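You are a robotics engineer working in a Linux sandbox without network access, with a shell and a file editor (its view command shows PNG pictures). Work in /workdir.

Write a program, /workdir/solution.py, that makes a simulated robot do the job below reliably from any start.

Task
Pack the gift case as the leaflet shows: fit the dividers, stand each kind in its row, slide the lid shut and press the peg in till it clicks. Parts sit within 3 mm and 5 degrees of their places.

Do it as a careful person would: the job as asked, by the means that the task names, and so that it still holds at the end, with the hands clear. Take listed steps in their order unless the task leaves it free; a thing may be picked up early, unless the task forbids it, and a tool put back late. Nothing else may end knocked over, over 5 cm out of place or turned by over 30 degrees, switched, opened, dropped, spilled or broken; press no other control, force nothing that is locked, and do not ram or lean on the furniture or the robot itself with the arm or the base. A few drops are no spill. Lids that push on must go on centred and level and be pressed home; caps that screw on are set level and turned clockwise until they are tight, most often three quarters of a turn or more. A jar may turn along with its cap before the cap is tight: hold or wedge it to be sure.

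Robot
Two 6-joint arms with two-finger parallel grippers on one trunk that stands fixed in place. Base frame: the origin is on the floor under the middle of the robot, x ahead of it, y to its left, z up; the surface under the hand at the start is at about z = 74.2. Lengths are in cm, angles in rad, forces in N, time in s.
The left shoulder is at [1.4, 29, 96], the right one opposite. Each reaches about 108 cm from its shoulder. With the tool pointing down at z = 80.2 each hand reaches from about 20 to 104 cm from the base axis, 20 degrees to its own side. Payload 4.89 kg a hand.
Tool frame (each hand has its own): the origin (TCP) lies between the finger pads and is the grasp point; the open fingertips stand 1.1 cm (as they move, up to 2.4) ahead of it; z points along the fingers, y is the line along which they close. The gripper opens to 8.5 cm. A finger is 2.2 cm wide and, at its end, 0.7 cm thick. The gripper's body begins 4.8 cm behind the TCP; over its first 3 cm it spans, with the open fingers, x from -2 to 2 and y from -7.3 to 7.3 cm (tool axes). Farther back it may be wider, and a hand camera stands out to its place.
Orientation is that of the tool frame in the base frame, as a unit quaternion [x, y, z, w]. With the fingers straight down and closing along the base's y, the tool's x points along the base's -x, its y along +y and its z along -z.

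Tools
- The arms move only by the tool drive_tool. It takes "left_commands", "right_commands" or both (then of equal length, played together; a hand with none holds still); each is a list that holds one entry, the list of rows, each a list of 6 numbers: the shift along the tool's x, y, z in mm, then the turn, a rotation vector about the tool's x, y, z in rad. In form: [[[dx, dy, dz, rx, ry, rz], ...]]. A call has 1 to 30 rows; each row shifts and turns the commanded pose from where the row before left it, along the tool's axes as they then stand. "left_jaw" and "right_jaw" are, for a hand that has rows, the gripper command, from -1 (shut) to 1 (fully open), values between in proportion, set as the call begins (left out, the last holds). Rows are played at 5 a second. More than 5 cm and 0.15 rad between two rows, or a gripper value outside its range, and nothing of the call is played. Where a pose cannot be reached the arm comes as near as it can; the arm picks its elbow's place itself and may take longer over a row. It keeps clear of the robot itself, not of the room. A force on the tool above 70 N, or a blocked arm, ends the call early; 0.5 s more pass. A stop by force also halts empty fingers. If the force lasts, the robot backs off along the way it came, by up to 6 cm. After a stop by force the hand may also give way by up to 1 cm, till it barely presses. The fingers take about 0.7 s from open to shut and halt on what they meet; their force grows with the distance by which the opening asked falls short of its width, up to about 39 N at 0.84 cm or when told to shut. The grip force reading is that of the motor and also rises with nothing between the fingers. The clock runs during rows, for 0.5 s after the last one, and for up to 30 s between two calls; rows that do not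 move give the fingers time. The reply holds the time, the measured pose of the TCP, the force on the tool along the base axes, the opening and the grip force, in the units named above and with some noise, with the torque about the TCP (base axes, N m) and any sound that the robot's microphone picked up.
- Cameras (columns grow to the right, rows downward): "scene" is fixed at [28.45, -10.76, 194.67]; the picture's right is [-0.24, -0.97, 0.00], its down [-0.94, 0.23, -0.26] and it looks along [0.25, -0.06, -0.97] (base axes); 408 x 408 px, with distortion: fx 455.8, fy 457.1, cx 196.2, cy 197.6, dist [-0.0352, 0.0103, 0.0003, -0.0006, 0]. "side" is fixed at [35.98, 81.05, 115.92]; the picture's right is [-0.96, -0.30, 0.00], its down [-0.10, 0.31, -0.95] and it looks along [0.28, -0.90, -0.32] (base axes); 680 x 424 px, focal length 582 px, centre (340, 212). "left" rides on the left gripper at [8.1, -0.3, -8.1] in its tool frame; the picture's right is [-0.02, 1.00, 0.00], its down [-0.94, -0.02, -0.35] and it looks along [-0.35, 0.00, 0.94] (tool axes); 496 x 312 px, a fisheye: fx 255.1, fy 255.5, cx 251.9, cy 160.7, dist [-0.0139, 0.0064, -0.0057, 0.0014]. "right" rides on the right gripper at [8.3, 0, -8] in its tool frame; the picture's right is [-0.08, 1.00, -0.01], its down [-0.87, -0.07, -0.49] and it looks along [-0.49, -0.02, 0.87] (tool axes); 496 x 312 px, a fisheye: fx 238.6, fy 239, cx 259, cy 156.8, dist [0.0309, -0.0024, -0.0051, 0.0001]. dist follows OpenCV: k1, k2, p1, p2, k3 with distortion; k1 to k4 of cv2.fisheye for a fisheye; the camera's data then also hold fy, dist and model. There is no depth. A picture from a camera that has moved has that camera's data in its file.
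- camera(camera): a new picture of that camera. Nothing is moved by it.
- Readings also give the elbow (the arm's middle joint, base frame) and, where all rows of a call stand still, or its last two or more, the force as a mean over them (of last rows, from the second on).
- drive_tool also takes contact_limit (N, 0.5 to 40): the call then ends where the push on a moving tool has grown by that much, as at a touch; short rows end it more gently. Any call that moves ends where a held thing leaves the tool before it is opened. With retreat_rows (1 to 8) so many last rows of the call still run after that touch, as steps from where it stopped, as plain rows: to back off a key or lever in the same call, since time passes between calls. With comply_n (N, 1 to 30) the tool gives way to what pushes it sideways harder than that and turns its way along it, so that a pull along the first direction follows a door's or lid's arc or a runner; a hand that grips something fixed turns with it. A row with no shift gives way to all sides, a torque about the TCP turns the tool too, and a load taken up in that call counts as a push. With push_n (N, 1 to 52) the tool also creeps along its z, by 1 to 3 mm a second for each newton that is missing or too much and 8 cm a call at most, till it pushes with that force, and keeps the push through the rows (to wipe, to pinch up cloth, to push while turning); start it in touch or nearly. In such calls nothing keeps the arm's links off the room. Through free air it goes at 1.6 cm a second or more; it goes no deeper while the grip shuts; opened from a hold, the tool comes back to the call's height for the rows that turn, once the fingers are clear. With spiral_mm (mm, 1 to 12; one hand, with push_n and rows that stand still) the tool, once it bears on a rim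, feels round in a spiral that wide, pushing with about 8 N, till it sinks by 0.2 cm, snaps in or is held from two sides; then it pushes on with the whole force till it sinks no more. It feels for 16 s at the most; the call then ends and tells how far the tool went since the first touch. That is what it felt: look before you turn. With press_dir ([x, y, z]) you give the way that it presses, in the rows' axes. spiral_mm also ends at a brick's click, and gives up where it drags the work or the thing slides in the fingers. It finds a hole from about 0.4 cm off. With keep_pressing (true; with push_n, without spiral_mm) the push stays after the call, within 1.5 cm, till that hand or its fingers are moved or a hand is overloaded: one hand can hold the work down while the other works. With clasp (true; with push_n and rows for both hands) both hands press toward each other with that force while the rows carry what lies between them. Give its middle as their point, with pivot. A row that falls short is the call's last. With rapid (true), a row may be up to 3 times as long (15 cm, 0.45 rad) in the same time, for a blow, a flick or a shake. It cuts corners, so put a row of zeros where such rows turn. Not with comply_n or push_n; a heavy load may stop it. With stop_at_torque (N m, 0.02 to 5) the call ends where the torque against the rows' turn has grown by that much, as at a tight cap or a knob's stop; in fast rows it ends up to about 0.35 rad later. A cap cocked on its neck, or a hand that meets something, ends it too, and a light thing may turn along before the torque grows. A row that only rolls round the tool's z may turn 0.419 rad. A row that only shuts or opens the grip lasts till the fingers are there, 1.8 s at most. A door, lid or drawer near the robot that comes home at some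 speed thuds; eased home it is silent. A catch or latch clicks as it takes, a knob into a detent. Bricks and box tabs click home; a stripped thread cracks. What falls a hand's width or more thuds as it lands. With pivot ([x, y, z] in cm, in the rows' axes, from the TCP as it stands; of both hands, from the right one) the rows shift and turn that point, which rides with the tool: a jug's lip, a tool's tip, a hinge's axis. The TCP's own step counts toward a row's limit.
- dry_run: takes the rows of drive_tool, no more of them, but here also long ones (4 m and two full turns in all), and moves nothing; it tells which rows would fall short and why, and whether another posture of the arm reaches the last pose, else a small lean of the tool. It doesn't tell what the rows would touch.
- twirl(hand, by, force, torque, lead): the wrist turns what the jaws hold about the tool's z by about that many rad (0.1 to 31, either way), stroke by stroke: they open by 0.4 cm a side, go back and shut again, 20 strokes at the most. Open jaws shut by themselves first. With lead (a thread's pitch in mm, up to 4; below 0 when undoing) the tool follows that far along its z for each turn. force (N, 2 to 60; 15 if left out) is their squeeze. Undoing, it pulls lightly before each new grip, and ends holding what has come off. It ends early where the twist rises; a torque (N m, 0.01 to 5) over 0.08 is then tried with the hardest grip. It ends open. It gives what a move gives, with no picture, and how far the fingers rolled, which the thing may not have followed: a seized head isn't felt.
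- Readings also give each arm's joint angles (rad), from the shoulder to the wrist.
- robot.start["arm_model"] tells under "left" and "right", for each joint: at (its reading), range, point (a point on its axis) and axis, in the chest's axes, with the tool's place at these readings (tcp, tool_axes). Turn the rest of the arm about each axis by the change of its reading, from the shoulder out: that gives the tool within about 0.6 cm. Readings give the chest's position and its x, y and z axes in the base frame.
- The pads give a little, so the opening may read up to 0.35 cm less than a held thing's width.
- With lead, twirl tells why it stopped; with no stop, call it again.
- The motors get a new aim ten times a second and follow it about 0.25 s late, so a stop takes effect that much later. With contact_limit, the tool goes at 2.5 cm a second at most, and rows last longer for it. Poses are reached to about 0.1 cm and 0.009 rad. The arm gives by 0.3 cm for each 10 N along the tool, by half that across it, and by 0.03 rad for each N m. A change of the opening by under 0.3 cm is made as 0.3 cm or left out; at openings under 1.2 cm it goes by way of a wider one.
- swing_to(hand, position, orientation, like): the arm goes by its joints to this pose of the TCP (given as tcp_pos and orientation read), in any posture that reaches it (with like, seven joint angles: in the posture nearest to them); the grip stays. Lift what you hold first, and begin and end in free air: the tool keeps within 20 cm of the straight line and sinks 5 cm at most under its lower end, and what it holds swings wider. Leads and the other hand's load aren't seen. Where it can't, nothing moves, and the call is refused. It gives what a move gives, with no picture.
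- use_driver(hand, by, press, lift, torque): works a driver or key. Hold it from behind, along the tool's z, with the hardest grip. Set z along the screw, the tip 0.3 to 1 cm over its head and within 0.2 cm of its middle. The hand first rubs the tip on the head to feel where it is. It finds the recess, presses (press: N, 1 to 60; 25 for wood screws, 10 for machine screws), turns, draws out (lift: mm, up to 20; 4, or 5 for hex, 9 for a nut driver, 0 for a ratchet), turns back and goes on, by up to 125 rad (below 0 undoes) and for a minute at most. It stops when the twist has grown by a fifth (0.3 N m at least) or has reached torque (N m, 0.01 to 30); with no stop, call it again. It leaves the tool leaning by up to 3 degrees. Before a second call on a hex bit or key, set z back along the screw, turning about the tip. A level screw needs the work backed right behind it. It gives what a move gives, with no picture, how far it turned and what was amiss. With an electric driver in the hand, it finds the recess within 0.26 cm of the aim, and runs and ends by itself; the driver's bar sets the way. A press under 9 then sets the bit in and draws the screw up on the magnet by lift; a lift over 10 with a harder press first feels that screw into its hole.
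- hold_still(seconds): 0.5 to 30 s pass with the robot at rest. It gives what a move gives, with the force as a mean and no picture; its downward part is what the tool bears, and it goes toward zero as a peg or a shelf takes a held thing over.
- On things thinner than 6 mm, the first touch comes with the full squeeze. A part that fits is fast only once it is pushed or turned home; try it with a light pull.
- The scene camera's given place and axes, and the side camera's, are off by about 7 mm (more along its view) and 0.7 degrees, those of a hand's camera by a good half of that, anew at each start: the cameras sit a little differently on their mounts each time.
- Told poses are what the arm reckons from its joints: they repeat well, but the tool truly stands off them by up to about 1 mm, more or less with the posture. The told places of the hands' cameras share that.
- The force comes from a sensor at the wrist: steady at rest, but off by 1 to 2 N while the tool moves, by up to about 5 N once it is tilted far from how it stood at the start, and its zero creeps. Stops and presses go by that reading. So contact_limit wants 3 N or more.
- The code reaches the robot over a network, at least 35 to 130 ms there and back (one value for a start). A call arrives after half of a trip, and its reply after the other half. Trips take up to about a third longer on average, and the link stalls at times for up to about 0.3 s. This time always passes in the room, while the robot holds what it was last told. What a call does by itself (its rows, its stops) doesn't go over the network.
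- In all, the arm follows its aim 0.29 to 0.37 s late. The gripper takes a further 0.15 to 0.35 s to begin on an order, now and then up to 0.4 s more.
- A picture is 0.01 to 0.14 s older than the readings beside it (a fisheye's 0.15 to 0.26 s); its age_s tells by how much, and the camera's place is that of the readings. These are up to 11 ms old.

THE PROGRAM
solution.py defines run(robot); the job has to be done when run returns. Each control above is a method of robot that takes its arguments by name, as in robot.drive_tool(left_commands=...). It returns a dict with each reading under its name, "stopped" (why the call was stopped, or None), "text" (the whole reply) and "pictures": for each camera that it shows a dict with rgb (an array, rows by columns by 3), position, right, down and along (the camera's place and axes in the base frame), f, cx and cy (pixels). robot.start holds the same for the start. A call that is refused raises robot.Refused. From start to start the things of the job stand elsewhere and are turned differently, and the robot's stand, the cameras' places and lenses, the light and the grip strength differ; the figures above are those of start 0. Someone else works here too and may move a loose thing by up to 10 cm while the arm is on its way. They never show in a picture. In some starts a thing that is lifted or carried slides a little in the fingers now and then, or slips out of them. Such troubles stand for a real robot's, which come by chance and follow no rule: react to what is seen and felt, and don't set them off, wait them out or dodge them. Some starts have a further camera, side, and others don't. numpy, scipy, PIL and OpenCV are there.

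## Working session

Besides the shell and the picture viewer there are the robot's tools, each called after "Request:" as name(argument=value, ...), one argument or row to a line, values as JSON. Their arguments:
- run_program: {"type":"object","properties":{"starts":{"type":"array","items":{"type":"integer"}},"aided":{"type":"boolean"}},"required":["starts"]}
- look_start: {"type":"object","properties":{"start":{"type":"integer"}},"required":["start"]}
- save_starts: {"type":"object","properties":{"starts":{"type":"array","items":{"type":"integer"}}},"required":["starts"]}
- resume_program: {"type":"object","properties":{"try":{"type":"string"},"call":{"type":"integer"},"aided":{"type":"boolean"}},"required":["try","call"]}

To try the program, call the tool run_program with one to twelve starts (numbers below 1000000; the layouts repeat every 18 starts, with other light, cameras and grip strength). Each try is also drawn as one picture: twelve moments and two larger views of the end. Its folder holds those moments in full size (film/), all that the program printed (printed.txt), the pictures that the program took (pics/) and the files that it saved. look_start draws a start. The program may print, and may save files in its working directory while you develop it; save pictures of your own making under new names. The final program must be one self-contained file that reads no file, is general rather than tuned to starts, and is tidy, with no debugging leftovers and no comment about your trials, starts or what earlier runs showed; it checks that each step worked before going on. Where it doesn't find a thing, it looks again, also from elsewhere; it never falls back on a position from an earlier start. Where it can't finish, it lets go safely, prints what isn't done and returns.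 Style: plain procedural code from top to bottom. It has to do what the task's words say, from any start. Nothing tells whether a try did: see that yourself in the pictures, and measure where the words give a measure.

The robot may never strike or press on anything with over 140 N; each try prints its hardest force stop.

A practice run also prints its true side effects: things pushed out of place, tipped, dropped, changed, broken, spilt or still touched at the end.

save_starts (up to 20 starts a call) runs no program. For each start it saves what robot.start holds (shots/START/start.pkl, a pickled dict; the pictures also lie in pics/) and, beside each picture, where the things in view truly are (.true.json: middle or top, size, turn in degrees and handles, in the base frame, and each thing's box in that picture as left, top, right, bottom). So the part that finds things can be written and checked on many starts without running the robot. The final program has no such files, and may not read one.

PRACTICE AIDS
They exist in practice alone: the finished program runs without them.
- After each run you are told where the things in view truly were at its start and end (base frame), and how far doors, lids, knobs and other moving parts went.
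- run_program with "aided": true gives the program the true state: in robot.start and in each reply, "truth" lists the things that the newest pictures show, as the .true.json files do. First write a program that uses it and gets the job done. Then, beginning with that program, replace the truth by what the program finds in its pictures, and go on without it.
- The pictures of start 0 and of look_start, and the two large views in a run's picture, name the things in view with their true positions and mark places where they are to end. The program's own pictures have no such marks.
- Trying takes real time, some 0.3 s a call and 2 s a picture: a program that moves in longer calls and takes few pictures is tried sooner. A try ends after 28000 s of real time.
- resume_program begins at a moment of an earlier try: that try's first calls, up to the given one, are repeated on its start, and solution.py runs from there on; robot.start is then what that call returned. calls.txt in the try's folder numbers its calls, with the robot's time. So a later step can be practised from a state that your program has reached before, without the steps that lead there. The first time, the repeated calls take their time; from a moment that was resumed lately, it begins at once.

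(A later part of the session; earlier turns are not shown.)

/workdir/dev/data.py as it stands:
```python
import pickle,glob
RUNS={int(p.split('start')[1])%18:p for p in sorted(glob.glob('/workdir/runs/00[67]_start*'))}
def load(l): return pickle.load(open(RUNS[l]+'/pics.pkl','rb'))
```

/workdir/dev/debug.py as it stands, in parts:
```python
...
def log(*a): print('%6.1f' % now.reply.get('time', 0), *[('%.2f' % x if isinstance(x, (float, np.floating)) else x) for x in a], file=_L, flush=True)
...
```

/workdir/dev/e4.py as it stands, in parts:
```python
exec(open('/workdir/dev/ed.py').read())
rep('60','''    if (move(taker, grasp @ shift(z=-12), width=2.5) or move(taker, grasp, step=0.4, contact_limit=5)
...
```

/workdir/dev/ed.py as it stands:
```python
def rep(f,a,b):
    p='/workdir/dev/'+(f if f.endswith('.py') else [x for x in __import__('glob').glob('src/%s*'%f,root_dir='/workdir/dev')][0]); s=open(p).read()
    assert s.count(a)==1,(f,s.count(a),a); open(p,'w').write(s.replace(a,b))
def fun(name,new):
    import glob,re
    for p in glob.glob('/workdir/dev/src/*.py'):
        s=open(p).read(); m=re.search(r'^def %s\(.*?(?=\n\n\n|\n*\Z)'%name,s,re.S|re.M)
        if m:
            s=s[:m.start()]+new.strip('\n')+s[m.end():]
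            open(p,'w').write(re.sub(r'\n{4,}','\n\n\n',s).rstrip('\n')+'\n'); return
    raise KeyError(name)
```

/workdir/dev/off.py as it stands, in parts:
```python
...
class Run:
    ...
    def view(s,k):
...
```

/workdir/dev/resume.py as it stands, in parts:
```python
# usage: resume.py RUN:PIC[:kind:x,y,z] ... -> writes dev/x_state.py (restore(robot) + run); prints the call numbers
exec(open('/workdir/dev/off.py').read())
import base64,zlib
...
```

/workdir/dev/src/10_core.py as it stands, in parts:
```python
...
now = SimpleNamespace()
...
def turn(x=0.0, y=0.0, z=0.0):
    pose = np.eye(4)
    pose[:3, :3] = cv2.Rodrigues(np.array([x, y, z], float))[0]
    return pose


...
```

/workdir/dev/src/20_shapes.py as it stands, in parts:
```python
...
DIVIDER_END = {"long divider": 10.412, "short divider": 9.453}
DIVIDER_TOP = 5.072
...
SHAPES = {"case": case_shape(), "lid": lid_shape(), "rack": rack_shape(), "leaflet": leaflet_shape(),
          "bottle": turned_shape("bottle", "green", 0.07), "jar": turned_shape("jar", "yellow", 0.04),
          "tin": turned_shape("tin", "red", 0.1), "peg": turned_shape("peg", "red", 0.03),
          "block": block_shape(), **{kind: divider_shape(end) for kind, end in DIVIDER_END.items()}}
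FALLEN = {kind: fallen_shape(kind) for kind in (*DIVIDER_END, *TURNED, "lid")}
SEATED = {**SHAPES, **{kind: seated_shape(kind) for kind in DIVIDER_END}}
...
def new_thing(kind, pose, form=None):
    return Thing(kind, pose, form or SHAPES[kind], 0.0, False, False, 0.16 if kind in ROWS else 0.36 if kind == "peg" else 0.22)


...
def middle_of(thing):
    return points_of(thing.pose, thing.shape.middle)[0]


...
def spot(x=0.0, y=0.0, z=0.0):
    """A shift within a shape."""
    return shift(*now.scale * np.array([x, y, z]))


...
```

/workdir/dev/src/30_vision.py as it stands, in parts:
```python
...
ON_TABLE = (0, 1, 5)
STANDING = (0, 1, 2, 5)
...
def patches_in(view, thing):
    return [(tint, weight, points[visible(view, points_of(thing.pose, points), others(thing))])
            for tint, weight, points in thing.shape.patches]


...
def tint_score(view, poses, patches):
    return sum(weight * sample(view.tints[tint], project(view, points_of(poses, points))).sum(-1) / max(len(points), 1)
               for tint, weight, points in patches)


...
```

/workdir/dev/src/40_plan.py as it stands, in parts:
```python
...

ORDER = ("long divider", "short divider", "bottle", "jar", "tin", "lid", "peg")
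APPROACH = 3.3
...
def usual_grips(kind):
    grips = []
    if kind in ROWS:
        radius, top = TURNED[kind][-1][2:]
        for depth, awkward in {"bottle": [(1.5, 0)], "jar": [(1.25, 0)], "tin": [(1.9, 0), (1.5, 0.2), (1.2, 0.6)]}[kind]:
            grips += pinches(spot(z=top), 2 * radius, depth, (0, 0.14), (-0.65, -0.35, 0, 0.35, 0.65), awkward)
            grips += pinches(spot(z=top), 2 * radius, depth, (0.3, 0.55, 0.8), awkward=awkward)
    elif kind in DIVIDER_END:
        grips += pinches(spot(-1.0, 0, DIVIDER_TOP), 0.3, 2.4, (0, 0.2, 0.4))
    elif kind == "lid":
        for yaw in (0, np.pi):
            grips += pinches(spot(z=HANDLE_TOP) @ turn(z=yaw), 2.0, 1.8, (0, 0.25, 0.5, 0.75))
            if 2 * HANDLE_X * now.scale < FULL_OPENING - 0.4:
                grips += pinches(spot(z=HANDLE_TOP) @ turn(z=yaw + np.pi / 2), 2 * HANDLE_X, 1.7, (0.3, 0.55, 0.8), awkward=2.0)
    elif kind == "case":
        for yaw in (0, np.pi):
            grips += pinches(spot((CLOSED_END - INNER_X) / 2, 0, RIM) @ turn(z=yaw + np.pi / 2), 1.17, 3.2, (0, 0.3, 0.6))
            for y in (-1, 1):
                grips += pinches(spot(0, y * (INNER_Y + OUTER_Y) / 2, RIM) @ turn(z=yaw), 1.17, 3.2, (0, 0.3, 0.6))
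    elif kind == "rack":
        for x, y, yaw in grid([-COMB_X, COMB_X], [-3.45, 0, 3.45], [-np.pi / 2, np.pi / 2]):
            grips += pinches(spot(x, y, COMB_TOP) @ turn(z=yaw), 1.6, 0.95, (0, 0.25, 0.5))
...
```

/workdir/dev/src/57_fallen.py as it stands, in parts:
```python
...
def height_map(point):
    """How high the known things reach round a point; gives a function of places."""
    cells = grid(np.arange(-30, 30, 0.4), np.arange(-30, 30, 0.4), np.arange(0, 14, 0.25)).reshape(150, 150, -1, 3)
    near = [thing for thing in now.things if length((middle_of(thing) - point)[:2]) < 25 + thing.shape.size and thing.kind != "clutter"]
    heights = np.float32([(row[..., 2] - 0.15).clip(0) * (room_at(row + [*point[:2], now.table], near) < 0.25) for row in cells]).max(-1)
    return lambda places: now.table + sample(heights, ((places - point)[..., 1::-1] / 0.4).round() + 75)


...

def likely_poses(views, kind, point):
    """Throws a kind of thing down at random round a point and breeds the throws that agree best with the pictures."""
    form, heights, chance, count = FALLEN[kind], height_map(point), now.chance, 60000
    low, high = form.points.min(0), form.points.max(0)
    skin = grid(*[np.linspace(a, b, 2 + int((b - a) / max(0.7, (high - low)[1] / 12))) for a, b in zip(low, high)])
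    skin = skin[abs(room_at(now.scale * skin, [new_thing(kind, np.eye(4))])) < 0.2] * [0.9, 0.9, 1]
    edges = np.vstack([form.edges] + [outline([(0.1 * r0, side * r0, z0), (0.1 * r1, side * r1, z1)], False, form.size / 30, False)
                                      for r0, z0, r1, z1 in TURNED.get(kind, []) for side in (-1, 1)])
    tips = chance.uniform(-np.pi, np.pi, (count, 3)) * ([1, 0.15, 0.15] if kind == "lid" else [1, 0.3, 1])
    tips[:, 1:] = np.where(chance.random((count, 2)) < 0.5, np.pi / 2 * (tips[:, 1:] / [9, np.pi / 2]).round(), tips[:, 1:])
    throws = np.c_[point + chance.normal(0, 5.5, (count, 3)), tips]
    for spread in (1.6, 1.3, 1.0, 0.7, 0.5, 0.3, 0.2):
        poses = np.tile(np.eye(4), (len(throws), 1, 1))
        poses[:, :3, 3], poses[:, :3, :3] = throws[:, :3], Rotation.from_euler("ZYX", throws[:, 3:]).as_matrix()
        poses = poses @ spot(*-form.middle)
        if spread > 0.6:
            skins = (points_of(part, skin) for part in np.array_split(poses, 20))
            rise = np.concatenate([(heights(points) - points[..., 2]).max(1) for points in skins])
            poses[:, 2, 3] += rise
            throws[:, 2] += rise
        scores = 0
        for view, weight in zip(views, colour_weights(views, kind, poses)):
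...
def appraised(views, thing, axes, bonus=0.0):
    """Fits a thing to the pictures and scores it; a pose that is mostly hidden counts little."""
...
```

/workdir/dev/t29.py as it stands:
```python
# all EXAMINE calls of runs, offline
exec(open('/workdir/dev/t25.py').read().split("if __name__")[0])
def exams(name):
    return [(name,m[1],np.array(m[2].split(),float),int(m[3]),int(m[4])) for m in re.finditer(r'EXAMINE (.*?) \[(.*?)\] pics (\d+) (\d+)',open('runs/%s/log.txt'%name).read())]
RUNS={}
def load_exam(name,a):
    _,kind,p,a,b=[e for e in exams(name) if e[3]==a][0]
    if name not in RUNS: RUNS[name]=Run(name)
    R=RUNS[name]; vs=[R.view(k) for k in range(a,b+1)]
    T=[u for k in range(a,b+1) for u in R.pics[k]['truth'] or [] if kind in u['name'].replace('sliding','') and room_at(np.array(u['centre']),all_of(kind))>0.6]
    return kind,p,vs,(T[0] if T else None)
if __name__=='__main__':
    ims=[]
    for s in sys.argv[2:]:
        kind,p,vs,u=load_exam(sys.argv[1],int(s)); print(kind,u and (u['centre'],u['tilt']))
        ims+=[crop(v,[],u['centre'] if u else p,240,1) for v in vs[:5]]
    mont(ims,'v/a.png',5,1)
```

View /workdir/v/a.png

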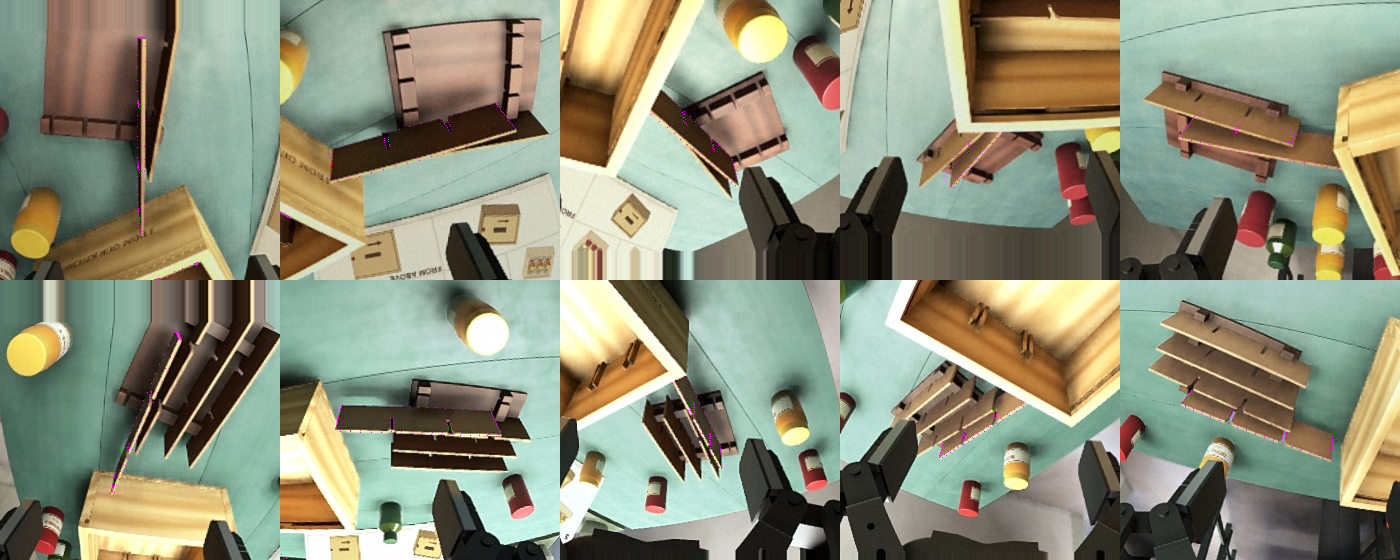

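```bash
cd /workdir; cat > /tmp/e6.py <<'E'
exec(open('/workdir/dev/ed.py').read())
rep('57','''def likely_poses(views, kind, point):
    """Throws a kind of thing down at random round a point and breeds the throws that agree best with the pictures."""
    form, heights, chance, count = FALLEN[kind], height_map(point), now.chance, 60000''','''def likely_poses(views, kind, point, standing=False):
    """Throws a kind of thing down at random round a point and breeds the throws that agree best with the pictures."""
    form, heights, chance, count = (SHAPES if standing else FALLEN)[kind], height_map(point), now.chance, 60000''')
rep('57','''        poses = np.tile(np.eye(4), (len(throws), 1, 1))
''','''        throws[:, 4:] *= not standing
        poses = np.tile(np.eye(4), (len(throws), 1, 1))
''')
E
python3 /tmp/e6.py; cat > dev/t38.py <<'E'
exec(open('/workdir/dev/off.py').read()); ims=[]
for s,a,b,kind,p,c,yaw in [('025_start324',6,10,'short divider',[76.5,-4.25,78.2],[77.9,3.4,79],67),('026_start334',6,10,'long divider',[72.75,-25.25,77.45],[77,-19.6,77.7],42),
    ('025_start324',1,5,'short divider',[74.7,-10.6,78.2],[77.9,3.4,79],67),('026_start334',1,5,'long divider',[69.3,-31.8,77.45],[77,-19.6,77.7],42),('026_start334',11,15,'long divider',[67.45,-40.8,77.45],[77,-19.6,77.7],42),('025_start324',30,34,'short divider',[80,0,78.2],[77.9,3.4,79],67)]:
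    R=Run(s); R.d['start']=Run('024'+s[3:]).d['start']; views=[R.view(k) for k in range(a,b+1)]
    t0=time.time(); ps=likely_poses(views,kind,np.array(p),True); print(s,a,time.time()-t0)
    for q in ps[:4]:
        u=appraised(views,new_thing(kind,q),STANDING); e=(middle_of(u)-c)@u.pose[:3,:3]
        w=appraised(views,new_thing(kind,u.pose,FALLEN[kind]),STANDING); w2=appraised(views,new_thing(kind,u.pose@spot(z=DIVIDER_TOP)@turn(x=np.pi),FALLEN[kind]),STANDING)
        print('  ',e,'%.2f fallen %.2f flipped %.2f'%(u.score,w.score,w2.score), '%.2f'%np.mean([tint_score(v,u.pose,patches_in(v,u)) for v in views]))
E
python3 dev/t38.py
```

```text
025_start324 6 7.689006805419922
   [ 0.08  0.07 -0.04] 1.59 fallen 0.95 flipped 0.81 0.41
   [ 0.08  0.07 -0.04] 1.61 fallen 0.94 flipped 0.82 0.41
   [ 0.41 -0.07 -0.04] 1.39 fallen 0.72 flipped 0.80 0.39
   [ 0.59 -0.07 -0.03] 1.42 fallen 0.66 flipped 0.60 0.39
026_start334 6 7.681041717529297
   [-0.03 -0.09  0.02] 1.57 fallen 1.06 flipped 0.99 0.43
   [-0.03 -0.09  0.02] 1.57 fallen 1.06 flipped 1.00 0.42
   [-0.03 -0.09  0.02] 1.57 fallen 1.06 flipped 1.00 0.43
   [-0.03 -0.09  0.02] 1.57 fallen 1.06 flipped 0.99 0.43
025_start324 1 7.975037097930908
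   [ 0.09  0.08 -0.07] 1.68 fallen 0.77 flipped 0.68 0.47
   [ 0.09  0.08 -0.07] 1.69 fallen 0.78 flipped 0.68 0.47
   [-1.03  0.08 -0.07] 1.43 fallen 0.32 flipped 0.32 0.46
   [-0.83  0.07 -0.08] 1.45 fallen 0.36 flipped 0.41 0.46
026_start334 1 7.847319602966309
   [ 0.02  0.1  -0.05] 1.54 fallen 0.74 flipped 0.69 0.43
   [ 0.03  0.1  -0.05] 1.53 fallen 0.74 flipped 0.69 0.43
   [ 0.03  0.1  -0.05] 1.54 fallen 0.73 flipped 0.69 0.43
   [-1.83  0.1  -0.06] 1.32 fallen 0.16 flipped 0.20 0.41
026_start334 11 7.54316258430481
   [-24.21   5.45   3.38] 0.00 fallen 0.00 flipped 0.00 0.00
   [-24.08   5.45   3.43] 0.00 fallen 0.00 flipped 0.00 0.00
   [-24.28   5.46   3.77] 0.00 fallen 0.00 flipped 0.00 0.00
   [-24.69   5.46   2.93] 0.00 fallen 0.00 flipped 0.00 0.00
025_start324 30 7.369689464569092
   [-0.09 -0.05 -0.03] 1.67 fallen 1.19 flipped 1.07 0.48
   [-0.09 -0.05 -0.03] 1.67 fallen 1.18 flipped 1.08 0.48
   [-1.14  0.05 -0.04] 1.37 fallen 0.62 flipped 0.65 0.45
   [-1.13  0.05 -0.04] 1.37 fallen 0.61 flipped 0.66 0.45
```

```bash
cd /workdir && cat dev/src/57_fallen* && cat dev/t38.py && cat dev/t30.py
```

```text
# ---------------------------------------------------------------- things that have fallen

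def height_map(point):
    """How high the known things reach round a point; gives a function of places."""
    cells = grid(np.arange(-30, 30, 0.4), np.arange(-30, 30, 0.4), np.arange(0, 14, 0.25)).reshape(150, 150, -1, 3)
    near = [thing for thing in now.things if length((middle_of(thing) - point)[:2]) < 25 + thing.shape.size and thing.kind != "clutter"]
    heights = np.float32([(row[..., 2] - 0.15).clip(0) * (room_at(row + [*point[:2], now.table], near) < 0.25) for row in cells]).max(-1)
    return lambda places: now.table + sample(heights, ((places - point)[..., 1::-1] / 0.4).round() + 75)


def facing(view, poses):
    """The poses of round things, each spun so that its x points toward the camera."""
    x, y, _ = np.einsum("nij,ni->jn", poses[:, :3, :3], view.told[:3, 3] - poses[:, :3, 3])
    return poses @ nudged(np.eye(4), np.eye(4), (5,), np.arctan2(y, x)[:, None])


def colour_weights(views, kind, poses):
    """How much the colours in each picture count: a divider's face tells nothing when it is seen edge-on."""
    facing_camera = np.array([(unit(view.told[:3, 3] - poses[..., :3, 3]) * poses[..., :3, 1]).sum(-1) for view in views])
    weights = facing_camera ** 4 + 1e-6 if kind in DIVIDER_END else np.ones_like(facing_camera)
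    return weights / weights.mean(0)


def likely_poses(views, kind, point, standing=False):
    """Throws a kind of thing down at random round a point and breeds the throws that agree best with the pictures."""
    form, heights, chance, count = (SHAPES if standing else FALLEN)[kind], height_map(point), now.chance, 60000
    low, high = form.points.min(0), form.points.max(0)
    skin = grid(*[np.linspace(a, b, 2 + int((b - a) / max(0.7, (high - low)[1] / 12))) for a, b in zip(low, high)])
    skin = skin[abs(room_at(now.scale * skin, [new_thing(kind, np.eye(4))])) < 0.2] * [0.9, 0.9, 1]
    edges = np.vstack([form.edges] + [outline([(0.1 * r0, side * r0, z0), (0.1 * r1, side * r1, z1)], False, form.size / 30, False)
                                      for r0, z0, r1, z1 in TURNED.get(kind, []) for side in (-1, 1)])
    tips = chance.uniform(-np.pi, np.pi, (count, 3)) * ([1, 0.15, 0.15] if kind == "lid" else [1, 0.3, 1])
    tips[:, 1:] = np.where(chance.random((count, 2)) < 0.5, np.pi / 2 * (tips[:, 1:] / [9, np.pi / 2]).round(), tips[:, 1:])
    throws = np.c_[point + chance.normal(0, 5.5, (count, 3)), tips]
    for spread in (1.6, 1.3, 1.0, 0.7, 0.5, 0.3, 0.2):
        throws[:, 4:] *= not standing
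        poses = np.tile(np.eye(4), (len(throws), 1, 1))
        poses[:, :3, 3], poses[:, :3, :3] = throws[:, :3], Rotation.from_euler("ZYX", throws[:, 3:]).as_matrix()
        poses = poses @ spot(*-form.middle)
        if spread > 0.6:
            skins = (points_of(part, skin) for part in np.array_split(poses, 20))
            rise = np.concatenate([(heights(points) - points[..., 2]).max(1) for points in skins])
            poses[:, 2, 3] += rise
            throws[:, 2] += rise
        scores = 0
        for view, weight in zip(views, colour_weights(views, kind, poses)):
            parts = np.array_split(facing(view, poses) if kind in TURNED else poses, 20)
            probes, blur = chance.choice(edges, 40, replace=False), blur_for(0.6 * spread * pixels_per_cm(view, point))
            scores += np.concatenate([edge_score(view, part, probes, blur) for part in parts])
            scores += weight * np.concatenate([tint_score(view, part, form.patches) for part in parts])
        best = np.argsort(-scores)[:5000]
        # Only one is kept of those that lie alike, so that the first good throw doesn't crowd out the rest.
        niches = np.c_[throws[best, :3] / 2.5, 2 * abs(poses[best, :3, 0 if kind in DIVIDER_END else 2]), 1.5 * poses[best, 2, 2]]
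        best = best[np.sort(np.unique(niches.round(), axis=0, return_index=True)[1])][:int(250 * spread)]
        throws = np.repeat(throws[best], 15000 // len(best), 0)
        throws += chance.normal(0, spread, throws.shape) * chance.random((len(throws), 1)) / [1, 1, 1, form.size, form.size, 3]
    return poses[best]


def can_rest(thing):
    """Whether a thing is borne by something, and neither sunk into the table nor into a known thing."""
    points, middle = points_of(thing.pose, thing.shape.points), middle_of(thing)
    core, over_table = middle + 0.7 * (points - middle), points[:, 2].min() - now.table
    taken = (room_at(core, all_of("case", "lid", *TURNED)) < -0.15) | (room_at(core, all_of(*DIVIDER_END)) < 0.15)
    return taken.mean() < 0.3 and over_table > -0.8 and min(over_table, room_at(points, now.things).min()) < 1.5


def appraised(views, thing, axes, bonus=0.0):
    """Fits a thing to the pictures and scores it; a pose that is mostly hidden counts little."""
    form, share = thing.shape, fit(views, thing, axes=axes, spans=(4, 2.5, 1.5))
    shown = [(view, edges_in(view, thing), patches_in(view, thing) if form is FALLEN[thing.kind] else []) for view in views]
    looks = np.mean([edge_score(view, thing.pose, edges, 0.8) + weight * tint_score(view, thing.pose, patches)
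                     for (view, edges, patches), weight in zip(shown, colour_weights(views, thing.kind, thing.pose))])
    in_sight = np.mean([len(edges) for _, edges, _ in shown]) / len(form.edges)
    thing.score = (bonus + share + looks) * ramp(in_sight, 0, 0.27) * can_rest(thing)
    return thing


def ground_under(pose):
    return now.table + FLOOR * now.scale * in_case(pose)


def squared_up(thing):
    """The pose in which a thing would rest squarely on the ground, if it is near such a pose."""
    up = max([*thing.pose[:3, :3].T, *-thing.pose[:3, :3].T], key=lambda axis: axis[2])
    pivot = shift(*middle_of(thing) + up * np.ptp(heights_of(thing, thing.pose)) / 2.5)
    pose = pivot @ turn(*swing(up, [0, 0, 1])) @ inverse(pivot) @ thing.pose
    gap = heights_of(thing, pose).min() - ground_under(pose)
    return [shift(z=-gap) @ pose] if up[2] > 0.95 and abs(gap) < 1.5 else []


def examine(views, kind, point):
    """The likeliest sighting, in any attitude, of a kind of thing round a point."""
    form = FALLEN[kind]
    flips = [np.eye(4), spot(*form.middle) @ (turn(z=np.pi) if kind == "lid" else turn(x=np.pi)) @ spot(*-form.middle)]
    trials = [appraised(views, new_thing(kind, pose @ flip, form), range(6))
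              for pose in likely_poses(views, kind, point)[:6] for flip in flips]
    trials += [appraised(views, new_thing(kind, pose, form), ON_TABLE, 0.08)
               for trial in sorted(trials, key=lambda trial: -trial.score)[:4] for pose in squared_up(trial)]
    form, axes, bonus = (SEATED[kind], (), 0.3) if kind in DIVIDER_END else (form, ON_TABLE, 0.08)
    trials += [appraised(views, new_thing(kind, now.case.pose @ seat, form), axes, bonus) for seat in seats(kind)]
    return max(trials, key=lambda trial: trial.score)


def views_around(point, distance):
    """Pictures of a point from all round; into the case they have to look steeply."""
    views, slant = [], 0 if in_case(shift(*point[:2], now.table)) else 0.3
    for hand in sorted(free_hands(point), key=lambda hand: length(point - now.shoulder[hand])):
        for farther in (distance, distance + 7):
            if len(views) < 3:
                views += [view for yaw in (-2.4, -1.2, 0, 1.2, 2.4)
                          if (view := look_at(hand, point, farther, yaw, back=0.45 * farther - 4, slant=slant))]
    return views


def likely_places(near):
    """Where a lost thing may lie: where it was last, where the scene camera shows something unknown, then all over."""
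    park(*HANDS)
    view, before = take("scene"), all_of("clutter")
    now.things = [thing for thing in now.things if thing not in before]
    note_clutter(view, *map_table(view))
    unknown = sorted((thing.pose[:3, 3] for thing in all_of("clutter")), key=lambda point: length(point - near))
    sweep = grid(range(35, 105, 15), range(-75, 76, 15), [now.table])
    points = [near, *(point for point in unknown if room_at(point, before) > 1), now.case.pose[:3, 3], *unknown,
              *sorted(sweep[inside_table(sweep) > -2], key=lambda point: length(point - near))]
    return [np.r_[point[:2], now.table + 4] for index, point in enumerate(points)
            if all(length((point - earlier)[:2]) > 3 for earlier in points[:index])]


def hunt(kind, near):
    """Looks for a lost thing with the hands' cameras; a sighting counts once a closer look bears it out."""
    for point in likely_places(near):
        distance = 20
        for needed in (1.0, 1.15):
            views = views_around(point, distance)
            if len(views) < 2 or (thing := examine(views, kind, point)).score < needed:
                break
            point, distance = middle_of(thing), 8 + thing.shape.size
        else:
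            thing.pose = shift(z=max(0, ground_under(thing.pose) - heights_of(thing, thing.pose).min())) @ thing.pose
            thing.packed, thing.astray = in_case(thing.pose), sits_off(thing)
            if kind in ROWS and tilt_of(thing.pose) < 0.001:
                thing.shape = SHAPES[kind]
            now.things = [other for other in now.things if other.kind != "clutter" or room_at(other.pose[:3, 3], [thing]) > 4] + [thing]
            now.lost = None
            return survey()
    raise DeadEnd("no %s is to be found" % kind)
exec(open('/workdir/dev/off.py').read()); ims=[]
for s,a,b,kind,p,c,yaw in [('025_start324',6,10,'short divider',[76.5,-4.25,78.2],[77.9,3.4,79],67),('026_start334',6,10,'long divider',[72.75,-25.25,77.45],[77,-19.6,77.7],42),
    ('025_start324',1,5,'short divider',[74.7,-10.6,78.2],[77.9,3.4,79],67),('026_start334',1,5,'long divider',[69.3,-31.8,77.45],[77,-19.6,77.7],42),('026_start334',11,15,'long divider',[67.45,-40.8,77.45],[77,-19.6,77.7],42),('025_start324',30,34,'short divider',[80,0,78.2],[77.9,3.4,79],67)]:
    R=Run(s); R.d['start']=Run('024'+s[3:]).d['start']; views=[R.view(k) for k in range(a,b+1)]
    t0=time.time(); ps=likely_poses(views,kind,np.array(p),True); print(s,a,time.time()-t0)
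    for q in ps[:4]:
        u=appraised(views,new_thing(kind,q),STANDING); e=(middle_of(u)-c)@u.pose[:3,:3]
        w=appraised(views,new_thing(kind,u.pose,FALLEN[kind]),STANDING); w2=appraised(views,new_thing(kind,u.pose@spot(z=DIVIDER_TOP)@turn(x=np.pi),FALLEN[kind]),STANDING)
        print('  ',e,'%.2f fallen %.2f flipped %.2f'%(u.score,w.score,w2.score), '%.2f'%np.mean([tint_score(v,u.pose,patches_in(v,u)) for v in views]))
# evaluates examine on a list of items: int = old case, 'run:pic' = exam
exec(open('/workdir/dev/t29.py').read().split("if __name__=='__main__':\n    ims")[0])
from multiprocessing import Pool
def one(it):
    if isinstance(it,int):
        name,kind,vs,u=load_case(it); p=np.r_[u['centre'][:2]+np.random.default_rng(it).normal(0,3,2),now.table+5]
    else: kind,p,vs,u=load_exam(*it)
    t0=time.time(); b=examine(vs,kind,p); f=fit(vs,b,axes=(),spans=(1.5,)); e=np.mean([edge_score(v,b.pose,edges_in(v,b),.8) for v in vs])
    return '%s %s %.2f(%.2f %.2f) e%.1f t%d/%s'%(it if isinstance(it,int) else it[0][-3:]+':%d'%it[1],kind[:2],b.score,f,e,length(middle_of(b)-u['centre']) if u else 99,np.degrees(tilt_of(b.pose)),u and u['tilt']),[crop(v,[b],middle_of(b),200,1) for v in vs[1:4:2]]
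if __name__=='__main__':
    r=Pool(2).map(one,eval(sys.argv[1]),1); print(' | '.join(x[0] for x in r)); mont([i for x in r for i in x[1]],'v/a.png',8,1)
```

```bash
cd /workdir && cat dev/build.sh dev/xp.py dev/drop.py dev/x6.py dev/cap.py dev/off.py dev/ed.py; wc -l dev/src/*
```

```text
#!/bin/bash
# build.sh [final | extra files...]
cd /workdir
if [ "$1" = final ]; then cat dev/src/*.py > solution.py; else cat dev/src/*.py "$@" dev/debug.py > solution.py; fi
python3 -m py_compile solution.py && wc -l solution.py
_P={}; _STOP='bottle'
_CAP=9

# ---- practice only: lets the held thing fall at a given share of the next traverse
_D = dict(at=None, rg=None)
_drive0 = drive
def drive(hand, rows, **options):
    if _D['at'] is not None and now.held and now.held.hand == hand and not options:
        rows = np.array(rows); far = length((rows[:, :3].sum(0) @ tool(hand)[:3, :3].T)[:2]) > 50
        if far or _D['at'] < 0:
            k = int(np.clip(abs(_D['at']) * len(rows) - 2, 0, len(rows) - 1)); w = now.held.width; end = _D['at'] >= 1; _D['at'] = None
            if end: k = len(rows); rows = np.vstack([rows, np.zeros((2, 6))])
            if k: _drive0(hand, rows[:k])
            _drive0(hand, rows[k:k + 4], **{hand + '_jaw': min(1, 2 * (w + 1.0) / FULL_OPENING - 1)})
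            _drive0(hand, [[0] * 6], **{hand + '_jaw': -1}); log('FORCED DROP', now.held.thing.kind, tool(hand)[:3, 3])
            return 'the held thing left the tool'
    return _drive0(hand, rows, **options)

# ---- practice only: forced drops within the real job
_X = dict(n=0, done=set())
_close_on6, _pack6 = close_on, pack
def close_on(thing, plan):
    _close_on6(thing, plan); k = len(open_seats()); rg = _X['rg']
    if thing.kind in ORDER and k not in _X['done']:
        _X['done'].add(k)
        if rg.random() < _P.get(thing.kind, 0): _D['at'] = -rg.uniform(.3, .99) if rg.random() < 0.25 else rg.uniform(0, 1.05)
def pack(kind, seat, regrip):
    if kind == _STOP: raise DeadEnd('test over')
    _X.setdefault('rg', np.random.default_rng(int(abs(now.table) * 1e5)))
    _pack6(kind, seat, regrip)

# ---- practice only: keeps a try short
_examine0, _C = examine, dict(n=0)
def examine(*a):
    _C['n'] += 1
    if _C['n'] > globals().get('_CAP', 24) or now.reply['time'] > 3000: raise DeadEnd('cap')
    return _examine0(*a)
# offline harness: exec the sources, serve stored pictures
import os; os.environ["OMP_NUM_THREADS"]=os.environ["OPENBLAS_NUM_THREADS"]="1"
import sys,glob,time; sys.path.insert(0,'/workdir/dev')
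for f in sorted(glob.glob('/workdir/dev/src/*.py')): exec(compile(open(f).read(),f,'exec'))
from data import load; from mont import mont
np.set_printoptions(precision=2,suppress=True,linewidth=170)
class Fake:
    def hold_still(s,seconds): return s.P['last']
    def camera(s,camera): return {'pictures':{camera:s.P}}
def setup(d):
    r=Fake(); r.start=d['start']; begin(r)
def V(P):
    now.robot.P=P; now.reply=P['last']; return take(P['cam'])
def draw(view,things,k=2,col=(255,0,255)):
    im=cv2.resize(view.rgb[...,::-1].astype(np.uint8),None,fx=k,fy=k,interpolation=cv2.INTER_CUBIC)
    for t in things:
        e=edges_in(view,t)[:,:3] if len(t.shape.edges) else t.shape.points
        for u in (project(view,points_of(t.pose,e))+.5)*k-.5:
            if 0<=u[0]<im.shape[1]-1 and 0<=u[1]<im.shape[0]-1: im[int(round(u[1])),int(round(u[0]))]=col
    return im
def crop(view,things,c,n,k):
    u=(project(view,np.array(c,float))+.5)*k
    return cv2.getRectSubPix(draw(view,things,k),(n*k,n*k),(int(u[0])-.5,int(u[1])-.5))
def tru(d,kind): return [t for t in d['truth'] if kind in t['name'].replace('sliding','')]
SC=[1.0485,1.0095,1.0005,1.0427,0.9416,0.9399,0.9926,1.0127,0.926,0.9738,0.9429,0.9843,0.9998,1.0611,0.9939,1.0178,1.07,0.9639]
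import pickle
from PIL import Image
class Run:
        s.path=path if path.startswith('/') else '/workdir/runs/'+path
        s.d=pickle.load(open(s.path+'/pics.pkl','rb')); s.files=sorted((f for f in glob.glob(s.path+'/pics/*.png') if int(os.path.basename(f).split('_')[0])>0),key=lambda f:int(os.path.basename(f).split('_')[0])); s.pics=s.d['pics']
        assert len(s.files)==len(s.pics),(len(s.files),len(s.pics))
    def view(s,k):
        P=dict(s.pics[k]); P['rgb']=np.array(Image.open(s.files[k]).convert('RGB')); setup(s.d); st=P['state']
        for key in ('scale','table','table_edges','table_colour'): setattr(now,key,st[key])
        if 'balance' in st: now.balance=dict(st['balance'])
        else:
            k0=[p['cam'] for p in s.pics].index(P['cam']); V(dict(s.pics[k0],rgb=np.array(Image.open(s.files[k0]).convert('RGB'))))
        now.camera_fix=dict(st['camera_fix']); now.bias=st.get('bias',now.bias); now.wall=st.get('wall',now.wall)
        for kind,pose,packed,form in st['things']:
            now.things.append(new_thing(kind,pose,form)); now.things[-1].packed=packed
        for t,(a,f) in zip(now.things,st.get('flags',[])): t.astray=a; t.shape=FALLEN[t.kind] if f else t.shape
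        now.case=(all_of('case') or [None])[0]; v=V(P); s.truth=P['truth']; now.aim={h:tool(h) for h in HANDS}
        if st['held']:
            h,kind,pose=st['held'][:3]; t=now.things[st['held'][3]] if len(st['held'])>3 else loose(kind)[0]
            t.pose=tool(h)@pose; now.held=SimpleNamespace(hand=h,thing=t,pose=pose,taken=pose)
        return v
    def err(s,t):
        c=points_of(t.pose,t.shape.middle+[.312*(t.kind=='case'),0,0])[0]
        T=[u for u in s.truth or [] if t.kind in u['name'].replace('sliding','')]
        return min((c-u['centre'] for u in T),key=length,default=np.full(3,np.nan))
def rep(f,a,b):
    p='/workdir/dev/'+(f if f.endswith('.py') else [x for x in __import__('glob').glob('src/%s*'%f,root_dir='/workdir/dev')][0]); s=open(p).read()
    assert s.count(a)==1,(f,s.count(a),a); open(p,'w').write(s.replace(a,b))
def fun(name,new):
    import glob,re
    for p in glob.glob('/workdir/dev/src/*.py'):
        s=open(p).read(); m=re.search(r'^def %s\(.*?(?=\n\n\n|\n*\Z)'%name,s,re.S|re.M)
        if m:
            s=s[:m.start()]+new.strip('\n')+s[m.end():]
            open(p,'w').write(re.sub(r'\n{4,}','\n\n\n',s).rstrip('\n')+'\n'); return
    raise KeyError(name)
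   215 dev/src/10_core.py
   245 dev/src/20_shapes.py
   280 dev/src/30_vision.py
   349 dev/src/40_plan.py
   165 dev/src/50_find.py
   102 dev/src/55_locate.py
   149 dev/src/57_fallen.py
   383 dev/src/60_steps.py
   193 dev/src/70_job.py
  2081 total
```

```bash
cd /workdir && cp -r dev/src dev/src_bak9 && python3 - <<'E'
exec(open('/workdir/dev/ed.py').read())
rep('57','''    form, axes, bonus = (SEATED[kind], (), 0.3) if kind in DIVIDER_END else (form, ON_TABLE, 0.08)
''','''    if kind in DIVIDER_END:
        # One that stands on its edge shows as a ridge; its outline then tells which way up it is.
        ridge = best_of(appraised(views, new_thing(kind, pose), STANDING) for pose in likely_poses(views, kind, point, standing=True)[:4])
        trials.append(best_of(appraised(views, new_thing(kind, ridge.pose @ flip, form), STANDING) for flip in flips))
        trials[-1].score = min(ridge.score - 0.25, trials[-1].score + 0.4)
    form, axes, bonus = (SEATED[kind], (), 0.3) if kind in DIVIDER_END else (form, ON_TABLE, 0.08)
''')
rep('57','''    return max(trials, key=lambda trial: trial.score)
''','''    return best_of(trials)
''')
rep('57','''def examine(''','''def best_of(things):
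    return max(things, key=lambda thing: thing.score)


def examine(''')
E
grep -n "score)" dev/src/*.py | grep -n "max(" ; cat dev/t29.py; python3 dev/t38.py
```

```text
3:dev/src/50_find.py:121:    now.case, now.scale = max(found, key=lambda pair: pair[0].score)
4:dev/src/50_find.py:148:    case.pose = upright(max(likeliest, key=lambda stand_in: stand_in.score).pose)
6:dev/src/57_fallen.py:95:    return max(things, key=lambda thing: thing.score)
# all EXAMINE calls of runs, offline
exec(open('/workdir/dev/t25.py').read().split("if __name__")[0])
def exams(name):
    return [(name,m[1],np.array(m[2].split(),float),int(m[3]),int(m[4])) for m in re.finditer(r'EXAMINE (.*?) \[(.*?)\] pics (\d+) (\d+)',open('runs/%s/log.txt'%name).read())]
RUNS={}
def load_exam(name,a):
    _,kind,p,a,b=[e for e in exams(name) if e[3]==a][0]
    if name not in RUNS: RUNS[name]=Run(name)
    R=RUNS[name]; vs=[R.view(k) for k in range(a,b+1)]
    T=[u for k in range(a,b+1) for u in R.pics[k]['truth'] or [] if kind in u['name'].replace('sliding','') and room_at(np.array(u['centre']),all_of(kind))>0.6]
    return kind,p,vs,(T[0] if T else None)
if __name__=='__main__':
    ims=[]
    for s in sys.argv[2:]:
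        kind,p,vs,u=load_exam(sys.argv[1],int(s)); print(kind,u and (u['centre'],u['tilt']))
        ims+=[crop(v,[],u['centre'] if u else p,240,1) for v in vs[:5]]
    mont(ims,'v/a.png',5,1)
025_start324 6 8.017068862915039
   [ 0.08  0.07 -0.04] 1.59 fallen 0.95 flipped 0.81 0.41
   [ 0.08  0.07 -0.04] 1.61 fallen 0.94 flipped 0.82 0.41
   [ 0.41 -0.07 -0.04] 1.39 fallen 0.72 flipped 0.80 0.39
   [ 0.59 -0.07 -0.03] 1.42 fallen 0.66 flipped 0.60 0.39
026_start334 6 7.822799205780029
   [-0.03 -0.09  0.02] 1.57 fallen 1.06 flipped 0.99 0.43
   [-0.03 -0.09  0.02] 1.57 fallen 1.06 flipped 1.00 0.42
   [-0.03 -0.09  0.02] 1.57 fallen 1.06 flipped 1.00 0.43
   [-0.03 -0.09  0.02] 1.57 fallen 1.06 flipped 0.99 0.43
025_start324 1 8.352417707443237
   [ 0.09  0.08 -0.07] 1.68 fallen 0.77 flipped 0.68 0.47
   [ 0.09  0.08 -0.07] 1.69 fallen 0.78 flipped 0.68 0.47
   [-1.03  0.08 -0.07] 1.43 fallen 0.32 flipped 0.32 0.46
   [-0.83  0.07 -0.08] 1.45 fallen 0.36 flipped 0.41 0.46
026_start334 1 8.463499546051025
   [ 0.02  0.1  -0.05] 1.54 fallen 0.74 flipped 0.69 0.43
   [ 0.03  0.1  -0.05] 1.53 fallen 0.74 flipped 0.69 0.43
   [ 0.03  0.1  -0.05] 1.54 fallen 0.73 flipped 0.69 0.43
   [-1.83  0.1  -0.06] 1.32 fallen 0.16 flipped 0.20 0.41
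026_start334 11 8.51664686203003
   [-24.21   5.45   3.38] 0.00 fallen 0.00 flipped 0.00 0.00
   [-24.08   5.45   3.43] 0.00 fallen 0.00 flipped 0.00 0.00
   [-24.28   5.46   3.77] 0.00 fallen 0.00 flipped 0.00 0.00
   [-24.69   5.46   2.93] 0.00 fallen 0.00 flipped 0.00 0.00
025_start324 30 8.134666204452515
   [-0.09 -0.05 -0.03] 1.67 fallen 1.19 flipped 1.07 0.48
   [-0.09 -0.05 -0.03] 1.67 fallen 1.18 flipped 1.08 0.48
   [-1.14  0.05 -0.04] 1.37 fallen 0.62 flipped 0.65 0.45
   [-1.13  0.05 -0.04] 1.37 fallen 0.61 flipped 0.66 0.45
```

```bash
cd /workdir && python3 - <<'E'
exec(open('/workdir/dev/ed.py').read())
rep('57','min(ridge.score - 0.25, trials[-1].score + 0.4)','ridge.score - 0.25')
E
python3 - <<'E'
import re,glob
L=[]
for f in sorted(glob.glob('/workdir/runs/024_start*/log.txt')):
    n=f.split('/')[-2]
    e=[(n,int(m[3])) for m in re.finditer(r'EXAMINE (.*?) \[(.*?)\] pics (\d+) (\d+)',open(f).read()) if 'divider' in m[1]]
    L+=e[:5]
print(len(L)); open('/workdir/v/L.txt','w').write(repr(L))
E
time timeout 570 python3 dev/t30.py "$(python3 -c "print(eval(open('v/L.txt').read())[:24])")"
```

```text
38
324:48 sh 1.43(0.77 0.52) e0.1 t0/0 | 324:53 sh 1.40(0.71 0.59) e0.1 t0/0 | 324:58 sh 0.54(0.50 0.20) e37.2 t166/0 | 324:63 sh 0.79(0.45 0.47) e69.3 t163/0 | 324:65 sh 0.85(0.56 0.30) e31.0 t117/0 | 326:26 lo 0.53(0.12 0.11) e20.2 t0/76 | 326:31 lo 1.55(0.87 0.73) e0.1 t76/76 | 326:36 lo 1.52(0.84 0.72) e0.2 t76/76 | 327:37 lo 1.32(0.75 0.63) e0.1 t78/79 | 327:42 lo 1.49(0.84 0.70) e0.1 t78/79 | 327:47 lo 1.44(0.82 0.67) e0.1 t78/79 | 327:82 sh 1.60(0.92 0.74) e0.0 t87/87 | 327:87 sh 1.58(0.91 0.73) e0.0 t87/87 | 328:26 lo 1.45(0.78 0.69) e0.1 t101/102 | 328:31 lo 1.45(0.80 0.67) e0.1 t101/102 | 328:44 lo 1.41(0.79 0.64) e0.0 t99/100 | 328:49 lo 1.44(0.80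 0.67) e0.0 t98/100 | 328:73 lo 1.59(0.89 0.72) e0.1 t114/115 | 330:32 lo 1.52(0.87 0.70) e0.1 t120/120 | 330:37 lo 1.53(0.88 0.70) e0.1 t120/120 | 330:48 lo 1.53(0.88 0.70) e0.1 t120/120 | 330:53 lo 1.53(0.87 0.70) e0.1 t120/120 | 330:64 lo 1.55(0.90 0.70) e0.1 t120/120 | 331:26 lo 1.54(0.85 0.72) e0.1 t90/90
real	3m49.235s
user	7m10.943s
sys	0m11.452s
```

```bash
cd /workdir && time timeout 570 python3 dev/t30.py "$(python3 -c "print(eval(open('v/L.txt').read())[24:])")"; dev/build.sh dev/x_state.py dev/drop.py dev/xp.py dev/x6.py dev/cap.py
```

```text
331:31 lo 1.52(0.86 0.70) e0.1 t89/90 | 331:66 sh 0.48(0.36 0.19) e9.9 t102/85 | 331:71 sh 1.71(0.90 0.82) e0.0 t84/85 | 331:95 sh 1.45(0.79 0.70) e0.0 t89/90 | 332:54 sh 1.63(0.91 0.81) e0.1 t90/90 | 332:59 sh 1.68(0.93 0.82) e0.1 t90/90 | 332:70 sh 1.67(0.94 0.82) e0.1 t89/90 | 332:75 sh 1.69(0.93 0.83) e0.0 t89/90 | 332:88 sh 1.58(0.95 0.81) e0.1 t90/90 | 334:24 lo 1.29(0.75 0.55) e0.1 t0/0 | 334:29 lo 1.30(0.76 0.57) e0.1 t0/0 | 334:34 lo 0.45(0.10 0.05) e24.1 t0/0 | 334:39 lo 0.70(0.39 0.36) e63.9 t55/0 | 334:45 lo 0.55(0.12 0.13) e24.1 t0/0
2210 solution.py
real	2m13.102s
user	4m14.545s
sys	0m6.634s
```

Request:
resume_program(
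  try="024_start324",
  call=263,
  aided=true,
)

```text
start 324: the program ran to its end; ended at 1228 s after 365 calls; force stops 0; side effects: none; picture: runs/029_start324/film.png
truly, at the start (base frame, cm): pine gift case middle [68.7, -19.2, 80.1], turned -174.0 degrees; long divider middle [72.9, 13.4, 77.5], turned 59.0 degrees; short divider middle [79.1, 9.7, 77.5], turned 59.0 degrees; long divider middle [76.0, 11.6, 77.5], turned 59.0 degrees; short divider middle [82.2, 7.8, 77.5], turned 59.0 degrees; small oil bottle middle [56.7, -40.6, 78.7], turned -120.0 degrees; small oil bottle middle [54.6, 10.3, 78.7], turned -176.0 degrees; small oil bottle middle [49.4, -60.1, 78.7], turned -92.0 degrees; small honey jar middle [47.7, -25.6, 78.4], turned 116.0 degrees; small honey jar middle [62.3, -1.0, 78.4], turned -65.0 degrees; small honey jar middle [49.3, 2.5, 78.4], turned -4.0 degrees; round paprika tin middle [62.3, 11.6, 78.4], turned -122.0 degrees; round paprika tin middle [48.4, -8.0, 78.4], turned 81.0 degrees; round paprika tin middle [56.5, 24.1, 78.4], turned -169.0 degrees; sliding lid middle [73.6, -56.2, 75.7], turned 161.0 degrees; red locking peg middle [64.1, -38.5, 75.2], turned -110.0 degrees
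truly, at the end (base frame, cm): pine gift case middle [68.7, -19.2, 80.1], turned -174.0 degrees; long divider middle [68.6, -15.7, 77.7], turned 6.0 degrees; short divider middle [77.9, 3.4, 79.0], turned 66.0 degrees; long divider middle [69.3, -22.6, 77.7], turned 6.0 degrees; short divider middle [80.5, 8.6, 77.5], turned 66.0 degrees; small oil bottle middle [56.7, -40.6, 78.7], turned -120.0 degrees; small oil bottle middle [54.6, 10.3, 78.7], turned -176.0 degrees; small oil bottle middle [49.4, -60.1, 78.7], turned -92.0 degrees; small honey jar middle [47.7, -25.6, 78.4], turned 116.0 degrees; small honey jar middle [62.3, -1.0, 78.4], turned -65.0 degrees; small honey jar middle [49.3, 2.5, 78.4], turned -4.0 degrees; round paprika tin middle [62.3, 11.6, 78.4], turned -122.0 degrees; round paprika tin middle [48.4, -8.0, 78.4], turned 81.0 degrees; round paprika tin middle [56.5, 24.1, 78.4], turned -169.0 degrees; sliding lid middle [73.6, -56.2, 75.7], turned 161.0 degrees; red locking peg middle [64.1, -38.5, 75.2], turned -110.0 degrees
Stopped: cap. Not done: short divider, short divider, bottle, bottle, bottle, jar, jar, jar, tin, tin, tin, lid, peg, locking.
```

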